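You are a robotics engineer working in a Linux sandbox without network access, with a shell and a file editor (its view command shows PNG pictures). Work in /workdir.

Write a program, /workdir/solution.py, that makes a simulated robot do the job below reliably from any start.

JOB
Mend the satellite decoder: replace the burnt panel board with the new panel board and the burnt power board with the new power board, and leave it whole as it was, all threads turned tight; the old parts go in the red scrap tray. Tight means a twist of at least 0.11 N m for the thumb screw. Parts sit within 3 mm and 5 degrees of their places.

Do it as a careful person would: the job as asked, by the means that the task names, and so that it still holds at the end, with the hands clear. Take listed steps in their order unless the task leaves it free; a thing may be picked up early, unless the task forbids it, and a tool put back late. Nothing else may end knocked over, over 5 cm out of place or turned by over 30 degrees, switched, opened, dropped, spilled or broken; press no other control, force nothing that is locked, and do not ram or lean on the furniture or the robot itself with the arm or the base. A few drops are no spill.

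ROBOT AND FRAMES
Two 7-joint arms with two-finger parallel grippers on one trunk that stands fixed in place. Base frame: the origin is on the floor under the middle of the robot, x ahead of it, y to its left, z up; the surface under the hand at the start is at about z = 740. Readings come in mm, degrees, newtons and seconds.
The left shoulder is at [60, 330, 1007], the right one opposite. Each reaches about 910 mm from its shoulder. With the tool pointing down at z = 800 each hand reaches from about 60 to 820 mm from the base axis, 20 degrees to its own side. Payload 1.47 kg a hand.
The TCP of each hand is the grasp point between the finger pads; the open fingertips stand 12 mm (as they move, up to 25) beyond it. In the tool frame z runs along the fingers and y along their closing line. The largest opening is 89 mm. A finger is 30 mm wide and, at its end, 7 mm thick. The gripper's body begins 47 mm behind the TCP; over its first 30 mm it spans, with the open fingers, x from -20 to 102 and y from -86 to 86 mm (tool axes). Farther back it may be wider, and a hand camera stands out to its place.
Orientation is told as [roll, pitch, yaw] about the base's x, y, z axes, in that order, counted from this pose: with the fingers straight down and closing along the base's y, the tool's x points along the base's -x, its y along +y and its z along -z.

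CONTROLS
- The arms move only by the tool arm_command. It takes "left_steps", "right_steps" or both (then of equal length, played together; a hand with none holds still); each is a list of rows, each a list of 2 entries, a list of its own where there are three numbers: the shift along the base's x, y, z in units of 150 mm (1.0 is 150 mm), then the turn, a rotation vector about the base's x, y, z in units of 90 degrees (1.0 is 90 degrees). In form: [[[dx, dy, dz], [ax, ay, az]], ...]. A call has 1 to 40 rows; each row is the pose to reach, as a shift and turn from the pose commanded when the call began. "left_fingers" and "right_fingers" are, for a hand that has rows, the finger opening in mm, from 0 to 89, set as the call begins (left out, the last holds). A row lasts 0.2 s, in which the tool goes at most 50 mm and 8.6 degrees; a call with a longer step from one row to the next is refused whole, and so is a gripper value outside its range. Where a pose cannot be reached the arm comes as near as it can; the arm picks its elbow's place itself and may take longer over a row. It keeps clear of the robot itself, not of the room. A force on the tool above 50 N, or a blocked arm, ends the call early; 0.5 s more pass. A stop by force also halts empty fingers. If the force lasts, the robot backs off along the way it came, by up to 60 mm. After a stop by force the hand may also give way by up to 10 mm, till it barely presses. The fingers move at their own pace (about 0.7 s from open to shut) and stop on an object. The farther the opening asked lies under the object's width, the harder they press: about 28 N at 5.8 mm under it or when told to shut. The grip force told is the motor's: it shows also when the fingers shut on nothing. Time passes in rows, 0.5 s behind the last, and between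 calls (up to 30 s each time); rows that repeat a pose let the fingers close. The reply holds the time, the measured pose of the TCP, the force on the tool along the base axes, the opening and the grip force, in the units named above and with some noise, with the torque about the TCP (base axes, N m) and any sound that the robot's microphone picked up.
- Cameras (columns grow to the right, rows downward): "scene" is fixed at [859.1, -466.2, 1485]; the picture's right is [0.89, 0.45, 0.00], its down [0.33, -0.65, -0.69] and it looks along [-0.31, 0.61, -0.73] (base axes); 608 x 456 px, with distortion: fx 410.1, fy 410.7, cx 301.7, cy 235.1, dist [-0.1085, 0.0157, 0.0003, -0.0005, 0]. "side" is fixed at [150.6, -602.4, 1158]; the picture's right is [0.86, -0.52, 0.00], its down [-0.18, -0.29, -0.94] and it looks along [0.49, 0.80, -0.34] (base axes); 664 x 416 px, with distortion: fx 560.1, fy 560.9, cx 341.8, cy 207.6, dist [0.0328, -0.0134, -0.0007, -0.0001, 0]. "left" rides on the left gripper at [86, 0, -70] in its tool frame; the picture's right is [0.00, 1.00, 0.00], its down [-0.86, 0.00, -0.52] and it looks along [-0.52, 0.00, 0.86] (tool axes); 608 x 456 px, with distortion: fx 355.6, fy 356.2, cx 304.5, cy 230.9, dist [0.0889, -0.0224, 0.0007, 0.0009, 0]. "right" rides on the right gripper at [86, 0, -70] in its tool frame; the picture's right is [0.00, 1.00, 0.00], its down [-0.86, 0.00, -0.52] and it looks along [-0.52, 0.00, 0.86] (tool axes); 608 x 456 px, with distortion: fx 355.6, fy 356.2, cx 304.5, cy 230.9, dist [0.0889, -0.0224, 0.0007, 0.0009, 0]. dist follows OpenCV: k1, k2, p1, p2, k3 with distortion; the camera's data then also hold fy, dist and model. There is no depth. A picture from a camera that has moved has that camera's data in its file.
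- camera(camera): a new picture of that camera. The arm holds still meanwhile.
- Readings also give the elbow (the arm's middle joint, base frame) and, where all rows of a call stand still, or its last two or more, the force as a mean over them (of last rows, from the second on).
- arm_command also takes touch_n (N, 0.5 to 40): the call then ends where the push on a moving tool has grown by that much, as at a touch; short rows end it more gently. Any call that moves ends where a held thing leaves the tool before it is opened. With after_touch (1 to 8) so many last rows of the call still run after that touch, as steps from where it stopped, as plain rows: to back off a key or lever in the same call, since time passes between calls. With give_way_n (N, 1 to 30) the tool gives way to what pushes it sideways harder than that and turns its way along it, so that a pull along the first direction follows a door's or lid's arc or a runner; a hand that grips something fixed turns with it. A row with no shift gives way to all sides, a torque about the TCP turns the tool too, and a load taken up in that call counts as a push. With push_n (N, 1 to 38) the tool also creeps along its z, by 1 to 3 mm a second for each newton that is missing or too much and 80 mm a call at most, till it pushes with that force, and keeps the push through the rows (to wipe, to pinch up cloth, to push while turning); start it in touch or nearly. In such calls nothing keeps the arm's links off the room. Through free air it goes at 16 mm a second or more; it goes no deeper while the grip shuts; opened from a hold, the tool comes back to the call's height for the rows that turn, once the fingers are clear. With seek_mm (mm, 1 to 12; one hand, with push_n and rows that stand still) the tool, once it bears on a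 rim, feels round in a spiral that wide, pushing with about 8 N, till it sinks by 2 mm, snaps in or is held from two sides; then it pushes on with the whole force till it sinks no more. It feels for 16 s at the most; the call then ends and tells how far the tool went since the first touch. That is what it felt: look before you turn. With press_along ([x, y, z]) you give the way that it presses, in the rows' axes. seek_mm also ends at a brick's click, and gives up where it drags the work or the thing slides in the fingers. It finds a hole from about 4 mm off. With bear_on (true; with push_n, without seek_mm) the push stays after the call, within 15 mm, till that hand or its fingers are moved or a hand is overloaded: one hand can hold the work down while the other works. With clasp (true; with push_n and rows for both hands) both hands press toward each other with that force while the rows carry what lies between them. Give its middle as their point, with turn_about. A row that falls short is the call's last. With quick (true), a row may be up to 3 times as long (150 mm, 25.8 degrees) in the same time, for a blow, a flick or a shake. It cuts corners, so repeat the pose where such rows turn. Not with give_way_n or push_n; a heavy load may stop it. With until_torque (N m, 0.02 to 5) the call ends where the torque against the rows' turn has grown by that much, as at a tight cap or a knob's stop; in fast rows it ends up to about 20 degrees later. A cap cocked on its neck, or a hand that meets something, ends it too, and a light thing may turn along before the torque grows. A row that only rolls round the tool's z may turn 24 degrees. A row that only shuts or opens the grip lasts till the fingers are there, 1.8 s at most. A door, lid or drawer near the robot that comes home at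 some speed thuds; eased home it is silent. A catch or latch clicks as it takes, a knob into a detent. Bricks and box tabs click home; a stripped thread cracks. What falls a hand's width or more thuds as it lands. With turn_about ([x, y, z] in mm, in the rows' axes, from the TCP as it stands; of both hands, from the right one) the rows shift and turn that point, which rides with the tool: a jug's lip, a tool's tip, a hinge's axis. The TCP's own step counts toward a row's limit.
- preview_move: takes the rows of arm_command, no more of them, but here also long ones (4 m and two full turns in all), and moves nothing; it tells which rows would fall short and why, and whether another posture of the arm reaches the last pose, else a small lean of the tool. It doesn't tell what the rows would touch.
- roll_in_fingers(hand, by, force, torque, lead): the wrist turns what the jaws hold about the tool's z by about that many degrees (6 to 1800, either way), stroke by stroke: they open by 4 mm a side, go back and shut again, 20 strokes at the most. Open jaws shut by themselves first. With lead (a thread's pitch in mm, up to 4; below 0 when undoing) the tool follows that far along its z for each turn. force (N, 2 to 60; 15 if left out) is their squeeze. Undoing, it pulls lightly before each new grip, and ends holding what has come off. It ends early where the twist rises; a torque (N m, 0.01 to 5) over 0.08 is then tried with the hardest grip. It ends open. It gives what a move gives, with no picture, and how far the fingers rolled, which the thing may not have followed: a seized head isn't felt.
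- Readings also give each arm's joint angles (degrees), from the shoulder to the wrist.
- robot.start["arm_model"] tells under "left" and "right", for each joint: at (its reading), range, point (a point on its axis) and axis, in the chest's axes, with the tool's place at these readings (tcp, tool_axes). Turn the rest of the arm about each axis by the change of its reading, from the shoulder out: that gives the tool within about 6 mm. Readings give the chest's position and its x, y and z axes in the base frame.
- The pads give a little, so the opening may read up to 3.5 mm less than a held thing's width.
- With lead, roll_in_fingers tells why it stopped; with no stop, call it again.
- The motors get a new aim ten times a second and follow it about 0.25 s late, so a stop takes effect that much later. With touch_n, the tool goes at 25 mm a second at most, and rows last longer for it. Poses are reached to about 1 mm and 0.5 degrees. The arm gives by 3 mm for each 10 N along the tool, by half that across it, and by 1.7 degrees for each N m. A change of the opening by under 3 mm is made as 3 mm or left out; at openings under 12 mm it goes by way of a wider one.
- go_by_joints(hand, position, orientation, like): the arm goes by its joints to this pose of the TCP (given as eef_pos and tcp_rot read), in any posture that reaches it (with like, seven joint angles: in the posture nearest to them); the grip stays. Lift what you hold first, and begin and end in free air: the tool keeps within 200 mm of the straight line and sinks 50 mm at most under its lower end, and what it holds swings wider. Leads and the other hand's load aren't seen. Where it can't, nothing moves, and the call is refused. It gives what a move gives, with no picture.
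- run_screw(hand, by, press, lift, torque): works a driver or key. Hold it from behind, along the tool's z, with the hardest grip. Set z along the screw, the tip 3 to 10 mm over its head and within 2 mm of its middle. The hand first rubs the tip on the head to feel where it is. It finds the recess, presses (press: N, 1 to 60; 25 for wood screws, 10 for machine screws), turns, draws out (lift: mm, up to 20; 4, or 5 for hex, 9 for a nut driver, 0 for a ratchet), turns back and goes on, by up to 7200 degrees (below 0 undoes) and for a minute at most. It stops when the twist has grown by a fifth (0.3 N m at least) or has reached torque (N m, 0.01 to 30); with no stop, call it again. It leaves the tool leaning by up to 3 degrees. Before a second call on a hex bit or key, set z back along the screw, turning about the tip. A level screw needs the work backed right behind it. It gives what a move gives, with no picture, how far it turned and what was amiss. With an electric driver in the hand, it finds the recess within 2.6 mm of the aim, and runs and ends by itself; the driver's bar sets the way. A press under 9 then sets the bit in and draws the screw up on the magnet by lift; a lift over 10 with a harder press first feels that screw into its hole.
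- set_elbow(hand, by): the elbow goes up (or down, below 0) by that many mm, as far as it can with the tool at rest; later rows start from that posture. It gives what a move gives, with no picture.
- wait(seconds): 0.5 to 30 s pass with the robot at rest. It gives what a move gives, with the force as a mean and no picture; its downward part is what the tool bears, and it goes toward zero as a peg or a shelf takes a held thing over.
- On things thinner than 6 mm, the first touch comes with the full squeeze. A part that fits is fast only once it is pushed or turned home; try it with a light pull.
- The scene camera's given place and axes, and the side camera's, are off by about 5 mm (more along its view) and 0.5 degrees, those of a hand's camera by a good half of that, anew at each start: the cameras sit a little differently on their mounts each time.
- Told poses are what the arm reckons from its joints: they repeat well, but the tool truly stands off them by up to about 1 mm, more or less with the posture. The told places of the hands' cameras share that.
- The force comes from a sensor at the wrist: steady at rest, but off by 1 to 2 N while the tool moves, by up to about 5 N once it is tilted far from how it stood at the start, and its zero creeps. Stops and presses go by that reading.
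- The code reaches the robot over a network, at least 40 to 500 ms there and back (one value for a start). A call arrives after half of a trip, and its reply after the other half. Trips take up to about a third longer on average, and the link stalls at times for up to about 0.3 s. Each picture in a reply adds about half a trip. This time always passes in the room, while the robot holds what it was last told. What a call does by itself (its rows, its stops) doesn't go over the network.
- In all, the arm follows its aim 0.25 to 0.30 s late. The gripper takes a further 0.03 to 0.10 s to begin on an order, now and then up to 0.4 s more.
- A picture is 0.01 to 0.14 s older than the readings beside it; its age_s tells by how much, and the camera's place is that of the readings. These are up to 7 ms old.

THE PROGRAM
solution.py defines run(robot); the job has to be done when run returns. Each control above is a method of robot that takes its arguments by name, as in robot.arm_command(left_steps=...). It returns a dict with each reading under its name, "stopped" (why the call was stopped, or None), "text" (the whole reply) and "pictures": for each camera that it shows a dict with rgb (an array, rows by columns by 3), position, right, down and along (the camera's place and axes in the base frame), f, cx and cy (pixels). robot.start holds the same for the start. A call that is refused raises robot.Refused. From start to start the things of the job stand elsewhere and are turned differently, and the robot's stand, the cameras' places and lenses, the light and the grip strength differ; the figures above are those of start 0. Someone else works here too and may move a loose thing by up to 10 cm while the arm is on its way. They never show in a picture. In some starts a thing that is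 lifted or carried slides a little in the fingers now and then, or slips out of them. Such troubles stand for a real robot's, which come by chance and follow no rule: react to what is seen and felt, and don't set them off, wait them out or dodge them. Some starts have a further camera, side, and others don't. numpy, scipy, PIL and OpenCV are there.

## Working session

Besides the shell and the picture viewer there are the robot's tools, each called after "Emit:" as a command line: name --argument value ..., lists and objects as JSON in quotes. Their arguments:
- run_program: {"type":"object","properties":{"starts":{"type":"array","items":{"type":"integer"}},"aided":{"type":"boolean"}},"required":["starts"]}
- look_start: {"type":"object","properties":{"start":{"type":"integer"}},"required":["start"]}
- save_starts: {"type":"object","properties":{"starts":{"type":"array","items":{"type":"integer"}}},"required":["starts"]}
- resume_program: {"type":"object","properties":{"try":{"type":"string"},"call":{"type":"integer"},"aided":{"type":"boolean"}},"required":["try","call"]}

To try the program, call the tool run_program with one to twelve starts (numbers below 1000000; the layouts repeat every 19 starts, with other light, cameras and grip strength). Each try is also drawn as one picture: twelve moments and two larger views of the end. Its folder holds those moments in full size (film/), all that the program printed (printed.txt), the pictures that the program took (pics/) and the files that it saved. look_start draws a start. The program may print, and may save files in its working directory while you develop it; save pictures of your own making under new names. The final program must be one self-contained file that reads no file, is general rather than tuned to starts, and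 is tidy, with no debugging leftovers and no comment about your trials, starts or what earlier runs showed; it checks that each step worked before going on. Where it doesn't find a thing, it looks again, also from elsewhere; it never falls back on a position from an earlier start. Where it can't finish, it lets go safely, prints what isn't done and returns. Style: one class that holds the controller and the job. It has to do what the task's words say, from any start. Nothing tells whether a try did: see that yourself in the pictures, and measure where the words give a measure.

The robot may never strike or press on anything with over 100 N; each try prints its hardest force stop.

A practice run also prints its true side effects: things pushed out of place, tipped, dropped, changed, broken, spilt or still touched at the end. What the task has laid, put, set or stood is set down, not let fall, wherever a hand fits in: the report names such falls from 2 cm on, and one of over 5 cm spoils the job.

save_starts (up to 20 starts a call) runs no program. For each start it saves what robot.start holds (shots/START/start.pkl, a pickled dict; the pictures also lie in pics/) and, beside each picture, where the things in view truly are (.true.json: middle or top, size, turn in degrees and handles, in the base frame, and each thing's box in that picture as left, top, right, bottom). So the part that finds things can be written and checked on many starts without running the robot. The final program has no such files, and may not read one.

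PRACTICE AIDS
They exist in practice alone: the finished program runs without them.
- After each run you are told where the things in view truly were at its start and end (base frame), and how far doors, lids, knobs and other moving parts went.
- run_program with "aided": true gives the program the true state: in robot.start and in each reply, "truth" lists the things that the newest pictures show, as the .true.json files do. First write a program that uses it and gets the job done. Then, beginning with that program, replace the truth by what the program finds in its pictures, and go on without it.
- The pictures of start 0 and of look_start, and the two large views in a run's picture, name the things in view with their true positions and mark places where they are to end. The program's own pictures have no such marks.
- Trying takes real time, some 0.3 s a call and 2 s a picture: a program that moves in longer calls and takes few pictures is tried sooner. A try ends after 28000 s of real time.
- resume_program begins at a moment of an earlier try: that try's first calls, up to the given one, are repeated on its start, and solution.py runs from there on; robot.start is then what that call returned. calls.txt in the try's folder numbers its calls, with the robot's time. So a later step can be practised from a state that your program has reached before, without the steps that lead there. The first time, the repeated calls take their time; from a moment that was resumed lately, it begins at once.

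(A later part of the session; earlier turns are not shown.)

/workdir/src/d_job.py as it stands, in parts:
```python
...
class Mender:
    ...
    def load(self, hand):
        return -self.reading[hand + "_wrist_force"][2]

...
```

```bash
cd /workdir && grep -n -E "T thumb screw|=====" runs/051_start103/log.txt | cut -c1-150 | awk 'NR>1' | grep -A12 -E "take the cover off|put the cover back" | tail -8; echo ...; W=170 dev/lg 051_start103 316 328 'rise' | cut -c1-170
```

```text
544:      T thumb screw [(665.0, 92.0, 817.0, -49.0, 4), (679.0, -104.0, 819.0, -49.0, 4)]
552:      T thumb screw [(634.0, 74.0, 816.0, -53.0, 4), (634.0, -122.0, 819.0, -53.0, 4)]
554:      T thumb screw [(634.0, 74.0, 816.0, -53.0, 4), (633.0, -122.0, 819.0, -53.0, 4)]
556:      T thumb screw [(634.0, 74.0, 816.0, -53.0, 4), (634.0, -122.0, 819.0, -53.0, 4)]
564:      T thumb screw [(511.0, 79.0, 821.0, -53.0, 0), (511.0, -117.0, 823.0, -53.0, 0)]
567:      T thumb screw [(509.0, 80.0, 801.0, -53.0, 1), (508.0, -116.0, 803.0, -53.0, 1)]
571:      T thumb screw [(508.0, 80.0, 801.0, -53.0, 0), (508.0, -116.0, 803.0, -53.0, 0)]
580:      T thumb screw [(509.0, 78.0, 794.0, -53.0, 0), (488.0, -245.0, 747.0, -115.0, 60)]
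...
316 t662 tighten>stroke r 508.5 78.6 815.7 | 0 0 22 F 0.4 -0.5 0.5 Tz -0.04 w 27.5 0 q 2 -159 
317 t667 tighten>stroke r 509.1 78.8 815.7 | 0 0 62 F 1.7 2.3 1.8 Tz -0.01 w 16.0 28 q -55 134 
 T thumb screw [(508, 79, 790, -171, 0), (488, -245, 747, -115, 60)]
318 t672 tighten>stroke r 509.5 77.6 815.1 | 0 0 22 F 0.0 0.1 0.5 Tz -0.04 w 27.5 0 q 2 -159 
319 t677 tighten>stroke r 509.2 78.2 815.5 | 0 0 124 F -0.1 0.4 0.4 Tz -0.05 w 15.6 28 q -45 77 stopped in row 17 (right hand): the torque grew by the amount asked; the c
 T new power board [(468, 36, 766, -90, 0)]
 T vented cover [(453, -18, 774, -90, 0)]
 T thumb screw [(508, 79, 789, -71, 0), (488, -245, 747, -115, 60)]
320 t688 tighten><genexpr>>roll r 509.1 78.2 815.6 | 0 0 114 F -0.1 -0.4 0.5 Tz -0.02 w 24.5 0 q -46 86 the twist at the wrist rose to the torque asked for fingers rolled
 T thumb screw [(508, 79, 789, -81, 0), (488, -245, 747, -115, 60)]
321 t704 tighten>roll r 509.5 78.3 815.7 | 0 0 43 F 0.2 -0.3 0.5 Tz -0.03 w 24.5 0 q -36 162 fingers rolled: 60.0 strokes: 3
 T new panel board [(400, -19, 765, -90, 2)]
 T thumb screw [(508, 79, 789, -92, 0), (488, -245, 747, -115, 60)]
===== tighten thumb screw 2 321
323 t712 travel>swing r 507.4 -117.8 946.0 | 0 0 5 F 0.2 -0.6 0.4 Tz -0.02 w 24.5 0 q -1 -160 
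 fit confirm 1.00 [450.5 -18.9 740. ] yaw -90.3 tilt [-0. -0.1] moved [-1.1 1.2 -0.1] [-0.1 0. 0.1]
325 t714 reach_screw>move r 508.6 -117.1 838.8 | 0 0 5 F -0.1 -0.5 0.3 Tz -0.03 w 28.6 0 q 0 -160 
326 t716 reach_screw>feel r 509.3 -117.4 815.2 | 0 0 5 F 0.4 -0.5 0.5 Tz -0.03 w 28.6 0 q 0 -160 
327 t720 tighten>stroke r 509.7 -117.6 814.9 | 0 0 45 F 0.7 -0.6 0.4 Tz -0.03 w 0.0 20 q -50 140 
!!!!! 327 RuntimeError("the screw's head is not between the fingers")
===== draw the hands clear 327
328 t721 clear_hands>set_fingers l 471.7 391.8 1107.5 | 0 18 45 F 0.0 0.3 0.1 Tz 0.0 w 88.7 0 q -8 -148 
```

```bash
cd /workdir && cat > solution.py <<'E'
import numpy as np
def run(robot):
    S={'o':robot.start}
    def cmd(f=None,z=None,n=1,**k):
        d=0 if z is None else z-S['o']['right_eef_pos'][2]
        if f is not None: k['right_fingers']=f
        S['o']=robot.arm_command(right_steps=[[[0,0,d*(i+1)/n/150],[0,0,0]] for i in range(n)],**k); return S['o']
    for z in (802,801,800,799,798,797,796):
        r=[]; cmd(13,z,3)
        for w in (12.3,13,14,16,18):
            cmd(w); o=cmd(0); r.append(o['right_grip_width'])
        print(z,r,o['right_eef_pos'][2],o['right_wrist_force'][2],o['right_grasp_force']); cmd(13)
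    cmd(13,810,4); cmd(0); o=cmd(None,795,30,touch_n=2); print('top',o['right_eef_pos'],o['right_wrist_force'])
E
grep -n "scrap>pick>feel" runs/051_start111/log.txt | head -1
```

```text
211:120 t305 scrap>pick>feel r 405.3 -21.5 799.7 | 0 0 -90 F -0.3 -0.4 0.7 Tz -0.01 w 12.7 0 q 3 -47 
```

Emit:
resume_program --try "051_start112" --call 120

```text
start 112: the program ran to its end; ended at 424 s after 87 calls; force stops 0; side effects: sat panel old is still touched; picture: runs/054_start112/film.png
truly, at the start (base frame, mm): decoder base middle [629.0, -36.0, 763.0], turned -53.0 degrees; new power board middle [715.0, 181.0, 752.0], turned -44.0 degrees; new panel board middle [450.0, 311.0, 744.0], turned -37.0 degrees; vented cover middle [630.0, -36.0, 774.0], turned -53.0 degrees; thumb screw middle [617.0, 77.0, 789.0], turned -53.0 degrees; thumb screw middle [734.0, -81.0, 789.0], turned -53.0 degrees; red scrap tray top [750.0, -310.0, 744.0], turned -90.0 degrees
truly, at the end (base frame, mm): decoder base middle [452.0, -21.0, 763.0], turned -90.0 degrees; new power board middle [715.0, 181.0, 752.0], turned -44.0 degrees; new panel board middle [450.0, 311.0, 744.0], turned -37.0 degrees; vented cover middle [627.0, -21.0, 764.0], turned -90.0 degrees; link plug middle [477.0, -239.0, 745.0], turned -90.0 degrees; thumb screw middle [684.0, 77.0, 779.0], turned -53.0 degrees; thumb screw middle [684.0, -119.0, 779.0], turned -50.0 degrees; burnt panel board middle [401.0, -20.0, 765.0], turned -90.0 degrees; burnt power board middle [468.0, 35.0, 766.0], turned -90.0 degrees; red scrap tray top [750.0, -310.0, 744.0], turned -90.0 degrees
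802 [0.0, 0.0, 0.0, 0.0, 0.0] 802.2 -0.3 21.0
801 [0.0, 0.0, 0.0, 0.0, 0.0] 801.5 -0.2 20.9
800 [0.0, 0.0, 0.0, 0.0, 0.0] 801.2 1.3 20.9
799 [2.5, 0.0, 0.0, 0.0, 0.0] 801.0 3.1 21.9
798 [2.5, 2.5, 2.5, 2.5, 2.5] 798.0 -0.5 22.5
797 [2.5, 2.5, 2.5, 2.5, 2.5] 797.2 -0.8 22.7
796 [2.5, 2.5, 2.5, 2.5, 2.5] 795.9 -0.2 22.2
top [403.7, -21.2, 801.3] [-0.3, 0.1, -0.3]
```

Emit:
resume_program --try "051_start111" --call 120

```text
start 111: the program ran to its end; ended at 408 s after 87 calls; force stops 0; side effects: sat panel old is still touched; picture: runs/055_start111/film.png
truly, at the start (base frame, mm): decoder base middle [627.0, 30.0, 763.0], turned -75.0 degrees; new power board middle [650.0, 356.0, 752.0], turned 173.0 degrees; new panel board middle [604.0, 240.0, 744.0], turned 137.0 degrees; vented cover middle [628.0, 30.0, 774.0], turned -75.0 degrees; thumb screw middle [657.0, 139.0, 789.0], turned -75.0 degrees; thumb screw middle [709.0, -50.0, 789.0], turned -75.0 degrees; red scrap tray top [650.0, -260.0, 744.0], turned -90.0 degrees; scrap tray middle [650.0, -260.0, 754.0], turned -90.0 degrees
truly, at the end (base frame, mm): decoder base middle [454.0, -22.0, 763.0], turned -90.0 degrees; new power board middle [650.0, 356.0, 752.0], turned 173.0 degrees; new panel board middle [604.0, 240.0, 744.0], turned 137.0 degrees; vented cover middle [629.0, -22.0, 764.0], turned -90.0 degrees; link plug middle [472.0, -240.0, 745.0], turned -90.0 degrees; thumb screw middle [685.0, 77.0, 779.0], turned -53.0 degrees; thumb screw middle [686.0, -119.0, 779.0], turned -39.0 degrees; burnt panel board middle [403.0, -21.0, 765.0], turned -90.0 degrees; burnt power board middle [471.0, 34.0, 766.0], turned -90.0 degrees; red scrap tray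 top [650.0, -260.0, 744.0], turned -90.0 degrees; scrap tray middle [650.0, -260.0, 754.0], turned -90.0 degrees
802 [0.0, 0.0, 0.0, 0.0, 0.0] 803.9 3.5 22.2
801 [2.5, 2.5, 2.5, 2.5, 2.5] 800.5 0.7 24.3
800 [2.5, 2.5, 2.5, 2.5, 2.5] 800.3 0.7 24.8
799 [2.5, 2.5, 2.5, 2.5, 2.5] 798.9 0.4 23.7
798 [2.5, 2.5, 2.5, 2.5, 2.5] 797.7 0.5 24.5
797 [8.7, 2.5, 2.5, 2.5, 2.5] 797.5 0.4 24.6
796 [8.7, 8.7, 9.1, 8.7, 8.7] 795.7 0.3 28.2
top [405.3, -21.1, 804.2] [-0.3, -0.9, 0.7]
```

```bash
cd /workdir && cat > dev/t52.py <<'E'
import glob,re,sys,numpy as np
seen={}
for d in sorted(glob.glob('/workdir/runs/0[3-9][0-9]_*/log.txt')):
    L=open(d).read().split('\n'); s=int(d.split('/')[3].split('start')[1])
    p=[l.split() for l in L if 'pull_plug>lower l' in l]; q=[l.split() for l in L if 'pull_plug>move l' in l]
    M={}
    for i,l in enumerate(L):
        if l.startswith('   mount'):
            h=next(x for x in L[i::-1] if ' pic ' in x).split()[-1]; M[h]=[float(v) for v in re.findall(r'-?\d+\.?\d*',l)[:3]]
    if p and len(q)>1 and len(M)==2:
        t=q[1]; seen[s]=(float(t[6])+0.0*float(t[14]),float(t[14]),M['left'][2],M['right'][2],float(p[0][6]))
A=np.array(list(seen.values())); print(len(A),A.mean(0).round(2),A.std(0).round(2),A.min(0),A.max(0)); print(np.corrcoef(A.T).round(2))
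print({k:v for k,v in seen.items() if k in(111,112)})
print(np.sort(A[:,0]).round(1))
E
python dev/t52.py; grep -n "^MOUNTED\|^FLAT\|^LOOSE\|^NUDGED\|^KNOWN\|^SAME_ARM\|^OTHER_ARM\|^PINCHED" src/b_vision.py; sed -n 50,66p src/b_vision.py; python - <<'E'
import pickle,glob
for s in (0,1,2,3,4,16,17):
    d=pickle.load(open(f'/workdir/shots/{s}/start.pkl','rb')); print(s,d['chest position'],d['chest axes'][2],d['right_eef_pos'],d['arm_model']['right']['tcp'])
E
```

```text
85 [800.38  12.1   -0.93  -0.95 800.57] [0.41 0.82 3.59 3.97 0.41] [799.2  10.6  -8.3 -11.5 799.4] [801.8  15.1   6.1   8.7 802. ]
[[ 1.   -0.06  0.2   0.01  0.98]
 [-0.06  1.    0.04  0.   -0.07]
 [ 0.2   0.04  1.   -0.27  0.19]
 [ 0.01  0.   -0.27  1.    0.02]
 [ 0.98 -0.07  0.19  0.02  1.  ]]
{111: (799.9, 12.9, -4.2, -2.8, 800.1), 112: (800.4, 11.6, 1.7, -10.3, 800.6)}
[799.2 799.6 799.6 799.7 799.8 799.8 799.8 799.9 799.9 799.9 800.  800.1
 800.1 800.1 800.1 800.2 800.2 800.2 800.2 800.2 800.2 800.2 800.2 800.2
 800.2 800.2 800.2 800.2 800.2 800.3 800.3 800.3 800.3 800.3 800.3 800.3
 800.3 800.3 800.3 800.3 800.3 800.3 800.3 800.3 800.3 800.4 800.4 800.4
 800.4 800.4 800.4 800.4 800.4 800.4 800.4 800.4 800.5 800.5 800.5 800.5
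 800.5 800.5 800.5 800.5 800.5 800.5 800.6 800.6 800.6 800.7 800.7 800.7
 800.7 800.7 800.8 800.8 800.9 801.  801.  801.1 801.2 801.2 801.4 801.5
 801.8]
7:FLAT = (20, 20, 0.03, 0.02, 0.02, 10)
9:KNOWN = (0.5, 0.5, 0.3, 0.1, 0.1, 0.2)
12:NUDGED = (20, 20, 0.5, 0.2, 0.2, 10)
13:LOOSE = (20, 20, 3, 2, 2, 10)
15:PINCHED = (5, 0.4, 5, 0.5, 5, 0.5)
16:SAME_ARM = (0.25, 0.25, 0.25, 0.025, 0.025, 0.025)
17:OTHER_ARM = (2, 2, 2, 0.3, 0.3, 0.3)
18:MOUNTED = (5, 5, 5, 0.4, 0.4, 0.4)
def view_of(picture, gains, mount, opening):
    eye = shift(*picture["position"])
    eye[:3, :3] = Rotation.from_matrix(np.c_[picture["right"], picture["down"], picture["along"]]).as_matrix()
    view = SimpleNamespace(image=(picture["rgb"] * gains).astype(np.float32), eye=eye @ mount, slack=FIXED,
                           focal=np.array([picture["f"], picture.get("fy", picture["f"])]),
                           centre=np.array([picture["cx"], picture["cy"]]), dist=picture.get("dist", np.zeros(5)))
    clear = np.ones(view.image.shape[:2], np.uint8)
    for corners in gripper(opening).corners[1:]:
        pixels = project(view, apply(eye @ inverse(CAMERA), corners))[0]
        cv2.fillConvexPoly(clear, cv2.convexHull(pixels.astype(np.int32)), 0)
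    view.open = cv2.erode(clear, np.ones((9, 9))).astype(np.float32)
    return view


def project(view, points):
    """Pixels and depths of points in the base frame."""
    local = apply(inverse(view.eye), points)
0 [0.2, 0.1, 1007.0] [0.0, 0.0, 1.0] [450.2, -104.6, 1009.3] [450.4, -104.6, 2.1]
1 [0.0, -0.0, 1007.0] [0.0, 0.0, 1.0] [375.4, -110.5, 1087.6] [375.7, -110.5, 80.7]
2 [-0.2, -0.1, 1007.1] [0.0, 0.0, 1.0] [375.4, -111.4, 1083.9] [375.5, -111.4, 76.8]
3 [-0.0, 0.2, 1007.0] [0.0, 0.0, 1.0] [471.4, -260.4, 997.1] [471.2, -260.6, -9.7]
4 [-0.0, 0.0, 1007.2] [0.0, 0.0, 1.0] [423.6, -186.3, 1025.6] [423.5, -186.3, 18.7]
16 [0.1, 0.0, 1006.8] [0.0, 0.0, 1.0] [432.6, -165.0, 1007.5] [432.5, -164.9, 0.6]
17 [-0.1, 0.1, 1007.1] [0.0, 0.0, 1.0] [393.4, -243.7, 1053.5] [393.4, -244.0, 46.4]
```

```bash
cd /workdir && cat > solution.py <<'E'
import numpy as np
def run(robot):
    S={'o':robot.start}
    def go(p,f=None,n=None,**k):
        d=np.array(p,float)-S['o']['right_eef_pos']; n=n or int(np.linalg.norm(d)/30)+2
        if f is not None: k['right_fingers']=f
        S['o']=robot.arm_command(right_steps=[[list(d*(i+1)/n/150),[0,0,0]] for i in range(n)],**k); return S['o']
    x,y,_=robot.start['right_eef_pos']
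    go((x,y,830)); go((x,y,831),0)
    for name,p in (('panel',(x,y,803)),('panel+40',(x,y+40,803)),('table',(x,y-200,764.5)),('plate',(x-27,y,811.5)),('transformer',(x+64,y+55,803))):
        go((*S['o']['right_eef_pos'][:2],850)); go((*p[:2],850)); go((*p[:2],p[2]+8))
        o=go((*p[:2],p[2]-8),n=32,touch_n=3); print(name,o['right_eef_pos'],o['right_wrist_force'])
        o=go(np.add(o['right_eef_pos'],(0,0,-2)),n=4); print('   ',o['right_eef_pos'],o['right_wrist_force'])
    go((*S['o']['right_eef_pos'][:2],850))
E
```

```text
(no output)
```

Emit:
resume_program --try "051_start112" --call 120

```text
start 112: the program ran to its end; ended at 378 s after 28 calls; force stops 0; side effects: none; picture: runs/056_start112/film.png
truly, at the start (base frame, mm): decoder base middle [629.0, -36.0, 763.0], turned -53.0 degrees; new power board middle [715.0, 181.0, 752.0], turned -44.0 degrees; new panel board middle [450.0, 311.0, 744.0], turned -37.0 degrees; vented cover middle [630.0, -36.0, 774.0], turned -53.0 degrees; thumb screw middle [617.0, 77.0, 789.0], turned -53.0 degrees; thumb screw middle [734.0, -81.0, 789.0], turned -53.0 degrees; red scrap tray top [750.0, -310.0, 744.0], turned -90.0 degrees
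truly, at the end (base frame, mm): decoder base middle [452.0, -21.0, 763.0], turned -90.0 degrees; new power board middle [715.0, 181.0, 752.0], turned -44.0 degrees; new panel board middle [450.0, 311.0, 744.0], turned -37.0 degrees; vented cover middle [627.0, -21.0, 764.0], turned -90.0 degrees; link plug middle [477.0, -239.0, 745.0], turned -90.0 degrees; thumb screw middle [684.0, 77.0, 779.0], turned -53.0 degrees; thumb screw middle [684.0, -119.0, 779.0], turned -50.0 degrees; burnt panel board middle [400.0, -20.0, 765.0], turned -90.0 degrees; burnt power board middle [467.0, 35.0, 766.0], turned -90.0 degrees; red scrap tray top [750.0, -310.0, 744.0], turned -90.0 degrees
panel [404.4, -20.6, 801.4] [-0.7, -0.1, 0.5]
    [405.1, -20.8, 801.1] [-0.7, -1.1, 3.9]
panel+40 [404.3, 18.5, 801.1] [-0.3, 0.3, 0.3]
    [404.6, 18.9, 800.9] [-0.3, -1.4, 3.6]
table [404.2, -220.8, 762.7] [-0.5, -0.2, 0.1]
    [404.3, -220.8, 762.7] [-2.5, -0.8, 5.2]
plate [377.4, -21.6, 809.5] [-0.9, 0.2, 0.4]
    [377.5, -21.4, 809.5] [-1.9, -1.0, 4.8]
transformer [467.5, 33.9, 800.1] [-0.5, 0.2, 0.5]
    [467.6, 34.1, 800.0] [-0.2, 0.3, 3.1]
```

Emit:
resume_program --try "051_start111" --call 120

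```text
start 111: the program ran to its end; ended at 362 s after 28 calls; force stops 0; side effects: none; picture: runs/057_start111/film.png
truly, at the start (base frame, mm): decoder base middle [627.0, 30.0, 763.0], turned -75.0 degrees; new power board middle [650.0, 356.0, 752.0], turned 173.0 degrees; new panel board middle [604.0, 240.0, 744.0], turned 137.0 degrees; vented cover middle [628.0, 30.0, 774.0], turned -75.0 degrees; thumb screw middle [657.0, 139.0, 789.0], turned -75.0 degrees; thumb screw middle [709.0, -50.0, 789.0], turned -75.0 degrees; red scrap tray top [650.0, -260.0, 744.0], turned -90.0 degrees; scrap tray middle [650.0, -260.0, 754.0], turned -90.0 degrees
truly, at the end (base frame, mm): decoder base middle [452.0, -22.0, 763.0], turned -90.0 degrees; new power board middle [650.0, 356.0, 752.0], turned 173.0 degrees; new panel board middle [604.0, 240.0, 744.0], turned 137.0 degrees; vented cover middle [629.0, -22.0, 764.0], turned -90.0 degrees; link plug middle [472.0, -240.0, 745.0], turned -90.0 degrees; thumb screw middle [685.0, 77.0, 779.0], turned -53.0 degrees; thumb screw middle [686.0, -119.0, 779.0], turned -39.0 degrees; burnt panel board middle [401.0, -21.0, 765.0], turned -90.0 degrees; burnt power board middle [469.0, 34.0, 766.0], turned -90.0 degrees; red scrap tray top [650.0, -260.0, 744.0], turned -90.0 degrees; scrap tray middle [650.0, -260.0, 754.0], turned -90.0 degrees; decoder leaflet middle [855.0, 135.0, 873.0], turned -93.0 degrees
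panel [405.5, -21.6, 804.1] [0.1, -0.5, 1.2]
    [406.1, -21.5, 803.7] [-0.1, -1.4, 4.8]
panel+40 [406.1, 18.3, 803.9] [-0.2, -0.5, 1.3]
    [406.4, 18.4, 803.7] [-0.2, -1.4, 4.8]
table [405.9, -221.4, 764.9] [-0.2, -0.6, 0.8]
    [405.9, -221.4, 764.8] [-2.1, -1.3, 6.1]
plate [378.5, -22.4, 811.9] [-0.4, -0.7, 1.0]
    [378.5, -22.3, 811.9] [-1.6, -1.7, 5.0]
transformer [469.1, 33.7, 802.9] [-0.4, -0.6, 0.8]
    [469.2, 33.8, 802.9] [-1.7, -1.8, 4.6]
```

```bash
cd /workdir && sed -n 540,584p runs/051_start103/log.txt | grep -v " pic \|fit measure" | cut -c1-165; for s in 101 102 104 105 106; do grep -A40 "put the cover back" runs/051_start$s/log.txt | grep -m1 "line_up>slide_cover" | cut -c1-100;  grep -A70 "put the cover back" runs/051_start$s/log.txt | grep -E "seat>lower" | cut -c1-120; done
```

```text
      T vented cover [(614.0, -10.0, 807.0, -86.0, 4)]
      T thumb screw [(664.0, 92.0, 817.0, -49.0, 4), (679.0, -104.0, 819.0, -49.0, 4)]
      T thumb screw [(665.0, 92.0, 817.0, -49.0, 4), (679.0, -104.0, 819.0, -49.0, 4)]
   rel [-10.1 159.4  32.3] yaw 4.6 tilt [-4.3 -0. ]
   rel [-10.7 159.6  32.1] yaw 4.5 tilt [-4.3 -0. ]
290 t589 seat>line_up>slide_cover r 577.1 -25.2 848.5 | 4 1 90 F 0.4 -0.3 -1.6 Tz -0.04 w 40.1 28 q 0 120 
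      T vented cover [(576.0, -24.0, 806.0, -90.0, 4)]
      T thumb screw [(634.0, 74.0, 816.0, -53.0, 4), (634.0, -122.0, 819.0, -53.0, 4)]
      T thumb screw [(634.0, 74.0, 816.0, -53.0, 4), (633.0, -122.0, 819.0, -53.0, 4)]
      T thumb screw [(634.0, 74.0, 816.0, -53.0, 4), (634.0, -122.0, 819.0, -53.0, 4)]
   rel [  3.4 121.8  31.5] yaw 0.3 tilt [-4.  -0.3]
   rel [  3.9 122.5  31.4] yaw 0.2 tilt [-4.  -0.3]
293 t594 seat>line_up>slide_cover r 452.6 -20.3 848.8 | 0 0 89 F 0.1 -0.3 -2.1 Tz -0.04 w 40.1 28 q 1 130 
      T vented cover [(454.0, -19.0, 807.0, -90.0, 0)]
      T thumb screw [(511.0, 79.0, 821.0, -53.0, 0), (511.0, -117.0, 823.0, -53.0, 0)]
294 t595 put_in>seat>move r 449.9 -19.6 828.8 | 0 0 89 F -0.2 -1.1 -1.9 Tz -0.06 w 40.1 28 q 1 130 
      T vented cover [(452.0, -18.0, 787.0, -90.0, 1)]
      T thumb screw [(509.0, 80.0, 801.0, -53.0, 1), (508.0, -116.0, 803.0, -53.0, 1)]
      T vented cover [(452.0, -18.0, 787.0, -90.0, 0)]
      T thumb screw [(508.0, 80.0, 801.0, -53.0, 0), (508.0, -116.0, 803.0, -53.0, 0)]
   rel [-0.3  0.5 11.7] yaw -0.1 tilt [-0.  -0.1]
   rel [ 0.2  0.3 11.7] yaw -0.3 tilt [-0.  -0.1]
297 t598 put_in>seat>lower r 450.4 -19.8 816.9 | -1 0 90 F 0.2 -0.3 -1.6 Tz -0.03 w 40.1 28 q 1 130 TOUCH
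      T decoder base [(451.0, -19.0, 763.0, -90.0, 0)]
      T vented cover [(452.0, -18.0, 775.0, -90.0, 0)]
      T thumb screw [(509.0, 78.0, 794.0, -53.0, 0), (488.0, -245.0, 747.0, -115.0, 60)]
298 t599 seat>let_go>set_fingers r 450.5 -19.8 817.0 | -1 0 90 F 0.3 -0.2 0.4 Tz -0.03 w 63.6 0 q 1 130 
      T new panel board [(400.0, -19.0, 765.0, -90.0, 3)]
      T vented cover [(453.0, -18.0, 774.0, -90.0, 1)]
299 t600 let_go>rise>move r 450.2 -19.7 890.4 | -1 0 90 F 0.3 -0.2 0.4 Tz -0.02 w 63.6 0 q 1 130 
257 t612 seat>line_up>slide_cover r 613.9 -60.7 847.0 | 4 0 95 F -0.2 -0.4 -3.7 Tz 0.0 w 40.0 28 q 1
267 t629 put_in>seat>lower r 449.4 -69.1 814.1 | 0 0 90 F -0.8 -0.1 -2.4 Tz 0.02 w 40.0 28 q 2 124 TOUCH
260 t541 seat>line_up>slide_cover r 615.0 -9.6 814.1 | 4 0 95 F 0.4 0.0 -2.5 Tz 0.0 w 40.0 28 q 1 11
270 t554 put_in>seat>lower r 450.7 -19.4 813.4 | -1 0 89 F 0.1 -0.1 -1.8 Tz 0.0 w 40.0 28 q 0 131 TOUCH
259 t634 seat>line_up>slide_cover r 616.6 -16.5 811.7 | 4 1 95 F -0.5 0.2 -1.7 Tz 0.01 w 40.0 28 q 1
263 t666 seat>line_up>slide_cover r 615.3 -7.4 813.1 | 4 0 94 F 0.2 -0.3 -2.7 Tz 0.0 w 40.0 25 q 1 1
256 t646 seat>line_up>slide_cover r 614.1 21.2 813.7 | 4 0 95 F 0.1 0.5 -2.7 Tz -0.01 w 40.0 24 q 1 
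```

```bash
cd /workdir && awk '/take the cover off/{f=1} /pull the link plug/{f=0} f' runs/051_start103/log.txt | grep -v " pic \|fit \|recognise" | tail -32 | cut -c1-135; python - <<'E'
import glob,re
for d in sorted(glob.glob('/workdir/runs/0[2-9][0-9]_*/log.txt')):
    L=open(d).read().split('\n'); last=None
    for l in L:
        if 'put the burnt panel' in l: break
        if 'T thumb screw' in l:
            v=eval(l.split('screw')[1])
            if len(v)==2: last=v
    else: continue
    if last and (last[0][2]!=779 or last[1][2]!=779): print(d.split('/')[3],[(x[2],x[4]) for x in last])
E
```

```text
      T thumb screw [(509.0, 79.0, 794.0, -53.0, 0), (508.0, -117.0, 795.0, -10.0, 0)]
80 t221 take_cover_off>unscrew>stroke r 508.2 -118.8 816.0 | 0 0 45 F 0.2 0.0 0.4 Tz -0.02 w 28.6 0 q -4 159 
      T thumb screw [(509.0, 79.0, 794.0, -53.0, 0), (509.0, -117.0, 794.0, -10.0, 0)]
81 t226 take_cover_off>unscrew>stroke r 508.1 -118.2 816.8 | 0 0 5 F -0.2 -0.2 0.3 Tz -0.03 w 16.0 28 q 49 -140 
      T thumb screw [(509.0, 79.0, 794.0, -53.0, 0), (509.0, -117.0, 795.0, -51.0, 1)]
82 t227 take_cover_off>unscrew>set_fingers r 508.3 -118.2 816.7 | 0 0 5 F 0.0 -0.3 0.4 Tz -0.03 w 28.6 0 q 49 -140 
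      T thumb screw [(509.0, 79.0, 794.0, -53.0, 0), (509.0, -117.0, 794.0, -53.0, 0)]
83 t228 travel>rise>move r 508.3 -118.3 890.3 | 0 0 5 F 0.1 -0.3 0.4 Tz -0.03 w 28.6 0 q 56 -147 
84 t230 pick>travel>swing r 450.4 -19.8 913.6 | 0 0 -90 F -0.1 -0.2 0.2 Tz -0.02 w 28.6 0 q 2 -51 
86 t232 take_cover_off>pick>move r 450.6 -19.5 858.0 | 0 0 -90 F 0.1 0.0 0.5 Tz -0.01 w 64.3 0 q 3 -50 
87 t235 take_cover_off>pick>feel r 450.1 -19.9 813.5 | 0 0 -91 F 0.1 -0.2 0.4 Tz -0.01 w 64.3 0 q 3 -50 
88 t237 pick>take_hold>set_fingers r 450.1 -19.8 813.8 | 0 0 -91 F -0.4 -0.9 0.4 Tz -0.03 w 40.1 28 q 3 -50 
      T vented cover [(452.0, -19.0, 773.0, -90.0, 1)]
89 t239 action>take_cover_off>move r 450.7 -19.7 821.5 | 0 0 -91 F -0.1 -0.4 -2.1 Tz -0.02 w 40.1 28 q 3 -50 
      T vented cover [(453.0, -19.0, 781.0, -90.0, 1)]
      T thumb screw [(509.0, 79.0, 797.0, -53.0, 1), (509.0, -117.0, 797.0, -53.0, 1)]
90 t243 take_cover_off>carry_cover>slide_cover r 628.9 -21.7 840.1 | -4 0 -91 F -0.2 -0.3 -2.2 Tz -0.03 w 40.1 28 q 0 -62 
      T vented cover [(628.0, -21.0, 800.0, -90.0, 3)]
      T thumb screw [(685.0, 77.0, 811.0, -53.0, 3), (685.0, -119.0, 813.0, -53.0, 3)]
91 t244 carry_cover>carry>move r 629.4 -21.5 846.4 | -4 0 -91 F 0.2 -0.2 -2.3 Tz -0.02 w 40.1 28 q 0 -62 
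      T vented cover [(629.0, -21.0, 806.0, -90.0, 3)]
      T thumb screw [(686.0, 77.0, 817.0, -53.0, 3), (686.0, -119.0, 819.0, -53.0, 3)]
92 t246 take_cover_off>carry_cover>carry r 623.9 17.4 840.0 | 0 0 -90 F 0.1 -0.2 -2.1 Tz -0.03 w 40.1 28 q 0 -58 
      T vented cover [(626.0, 19.0, 800.0, -90.0, 0)]
      T thumb screw [(681.0, 117.0, 815.0, -53.0, 0), (682.0, -79.0, 815.0, -52.0, 0)]
93 t249 take_cover_off>set_down>lower r 623.8 18.0 805.3 | 0 0 -90 F -0.1 -0.5 -1.5 Tz 0.01 w 40.1 28 q 0 -58 TOUCH
      T vented cover [(626.0, 19.0, 765.0, -90.0, 0)]
      T thumb screw [(682.0, 117.0, 780.0, -53.0, 0), (682.0, -79.0, 781.0, -52.0, 0)]
94 t250 set_down>let_go>set_fingers r 624.1 18.0 805.6 | 0 0 -90 F 0.1 -0.3 0.3 Tz -0.02 w 63.6 0 q 0 -58 
      T vented cover [(626.0, 19.0, 764.0, -90.0, 0)]
      T thumb screw [(682.0, 117.0, 779.0, -53.0, 0), (682.0, -79.0, 779.0, -52.0, 0)]
95 t252 let_go>rise>move r 623.8 18.2 890.5 | 0 0 -90 F 0.1 -0.2 0.2 Tz -0.04 w 63.6 0 q 1 -57 
028_start19 [(783.0, 1), (780.0, 1)]
031_start8 [(779.0, 0), (784.0, 90)]
037_start57 [(783.0, 1), (780.0, 1)]
041_start76 [(780.0, 2), (780.0, 2)]
```

```bash
cd /workdir
cat > solution.py <<'E'
import numpy as np
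def run(robot):
    S={'o':robot.start}
    def go(p,n,**k):
        d=np.array(p,float)-S['o']['right_eef_pos']
        S['o']=o=robot.arm_command(right_steps=[[[d[0]/150,d[1]/150,d[2]*(i+1)/n/150],[0,0,0]] for i in range(n)],**k)
        t=robot.camera(camera='scene')['truth']; t=t['things'] if isinstance(t,dict) else t
        s=[(*map(int,x['centre']),x['tilt']) for x in t if 'thumb' in x['name']]
        return o,s
    S['o']=robot.wait(seconds=.5)
    for z in (826,823,821,820,819,818,817):
        o,s=go((450.4,-19.8,z),2,touch_n=3.5); print(o['right_eef_pos'],o['right_wrist_force'],s)
    rng=np.random.default_rng(1)
    for k in range(16):
        a=rng.uniform(-1,1,2)
        o,s0=go((450.4,-19.8,829),4); f=o['right_wrist_force'][2]
        o,s=go((450.4+a[0],-19.8+a[1],812),7,touch_n=3.5); print(a.round(1),f,[x[2] for x in s0],o['right_eef_pos'][2],s)
E
```

```text
(no output)
```

Emit:
resume_program --try "051_start103" --call 296 --aided true

```text
start 103: the program ran to its end; ended at 668 s after 79 calls; force stops 0; side effects: sat cover is still touched; picture: runs/058_start103/film.png
truly, at the start (base frame, mm): decoder base middle [621.0, 140.0, 763.0], turned -124.0 degrees; new power board middle [423.0, 183.0, 752.0], turned 113.0 degrees; new panel board middle [679.0, 433.0, 744.0], turned 68.0 degrees; vented cover middle [622.0, 140.0, 774.0], turned -124.0 degrees; thumb screw middle [724.0, 190.0, 789.0], turned -124.0 degrees; thumb screw middle [615.0, 27.0, 789.0], turned -124.0 degrees; red scrap tray top [650.0, -210.0, 744.0], turned -90.0 degrees; scrap tray middle [650.0, -210.0, 754.0], turned -90.0 degrees
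truly, at the end (base frame, mm): decoder base middle [453.0, -18.0, 763.0], turned -90.0 degrees; new power board middle [471.0, 36.0, 766.0], turned -90.0 degrees; new panel board middle [402.0, -18.0, 765.0], turned -90.0 degrees; vented cover middle [454.0, -19.0, 774.0], turned -90.0 degrees; thumb screw middle [511.0, 79.0, 794.0], turned -54.0 degrees; thumb screw middle [510.0, -117.0, 794.0], turned -53.0 degrees; burnt panel board middle [603.0, -191.0, 748.0], turned -88.0 degrees; burnt power board middle [649.0, -261.0, 756.0], turned 0.0 degrees; red scrap tray top [650.0, -210.0, 744.0], turned -90.0 degrees; scrap tray middle [650.0, -210.0, 754.0], turned -90.0 degrees; decoder leaflet middle [867.0, 114.0, 873.0], turned -91.0 degrees
[450.5, -19.8, 825.7] [0.2, -0.1, -2.0] [(509, 79, 798, 0), (509, -117, 799, 0)]
[450.7, -20.0, 822.6] [0.1, -0.4, -1.9] [(509, 78, 795, 0), (509, -117, 796, 0)]
[450.4, -19.7, 821.7] [0.1, -0.2, -1.9] [(509, 79, 794, 0), (509, -117, 795, 1)]
[450.7, -19.6, 819.4] [0.2, -0.5, -1.8] [(509, 79, 794, 0), (509, -117, 794, 0)]
[450.6, -19.6, 819.6] [0.3, -0.7, -2.0] [(509, 79, 794, 0), (509, -117, 794, 0)]
[450.0, -19.6, 818.6] [0.6, -0.5, -1.4] [(509, 79, 794, 0), (509, -117, 794, 0)]
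[450.0, -19.9, 817.0] [0.1, -0.7, -0.5] [(509, 79, 794, 0), (509, -117, 794, 0)]
[0.  0.9] -4.8 [800, 800] 816.9 [(510, 79, 794, 0), (509, -117, 794, 0)]
[-0.7  0.9] -6.1 [800, 801] 816.8 [(510, 78, 794, 0), (508, -118, 794, 0)]
[-0.4 -0.2] -6.2 [801, 801] 816.3 [(510, 79, 794, 0), (509, -117, 794, 0)]
[ 0.7 -0.2] -5.5 [801, 801] 816.0 [(511, 79, 794, 0), (510, -117, 794, 0)]
[ 0.1 -0.9] -5.1 [801, 801] 816.1 [(511, 79, 794, 0), (510, -117, 794, 0)]
[0.5 0.1] -5.1 [800, 800] 816.0 [(512, 79, 794, 0), (510, -117, 794, 0)]
[-0.3  0.6] -4.7 [801, 801] 815.6 [(510, 80, 794, 0), (510, -116, 794, 0)]
[-0.4 -0.1] -5.1 [801, 801] 815.4 [(511, 80, 794, 0), (510, -116, 794, 0)]
[-0.7 -0.2] -5.5 [801, 801] 815.6 [(511, 79, 794, 0), (509, -116, 794, 0)]
[-0.6 -0.5] -5.2 [802, 802] 815.7 [(511, 80, 794, 0), (510, -116, 794, 0)]
[ 0.5 -0.4] -5.3 [801, 801] 815.4 [(511, 79, 794, 0), (510, -117, 794, 0)]
[-0.  1.] -5.0 [802, 802] 815.6 [(511, 80, 794, 0), (510, -116, 794, 0)]
[0.9 0.4] -5.2 [801, 801] 815.4 [(511, 80, 794, 0), (510, -116, 794, 0)]
[ 0.1 -0.4] -5.1 [802, 802] 815.4 [(511, 79, 794, 0), (510, -117, 794, 0)]
[-0.7  0.9] -5.3 [802, 802] 815.4 [(511, 80, 794, 0), (510, -116, 794, 0)]
[ 0.  -0.8] -5.2 [802, 802] 815.3 [(511, 79, 794, 0), (510, -117, 794, 0)]
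```

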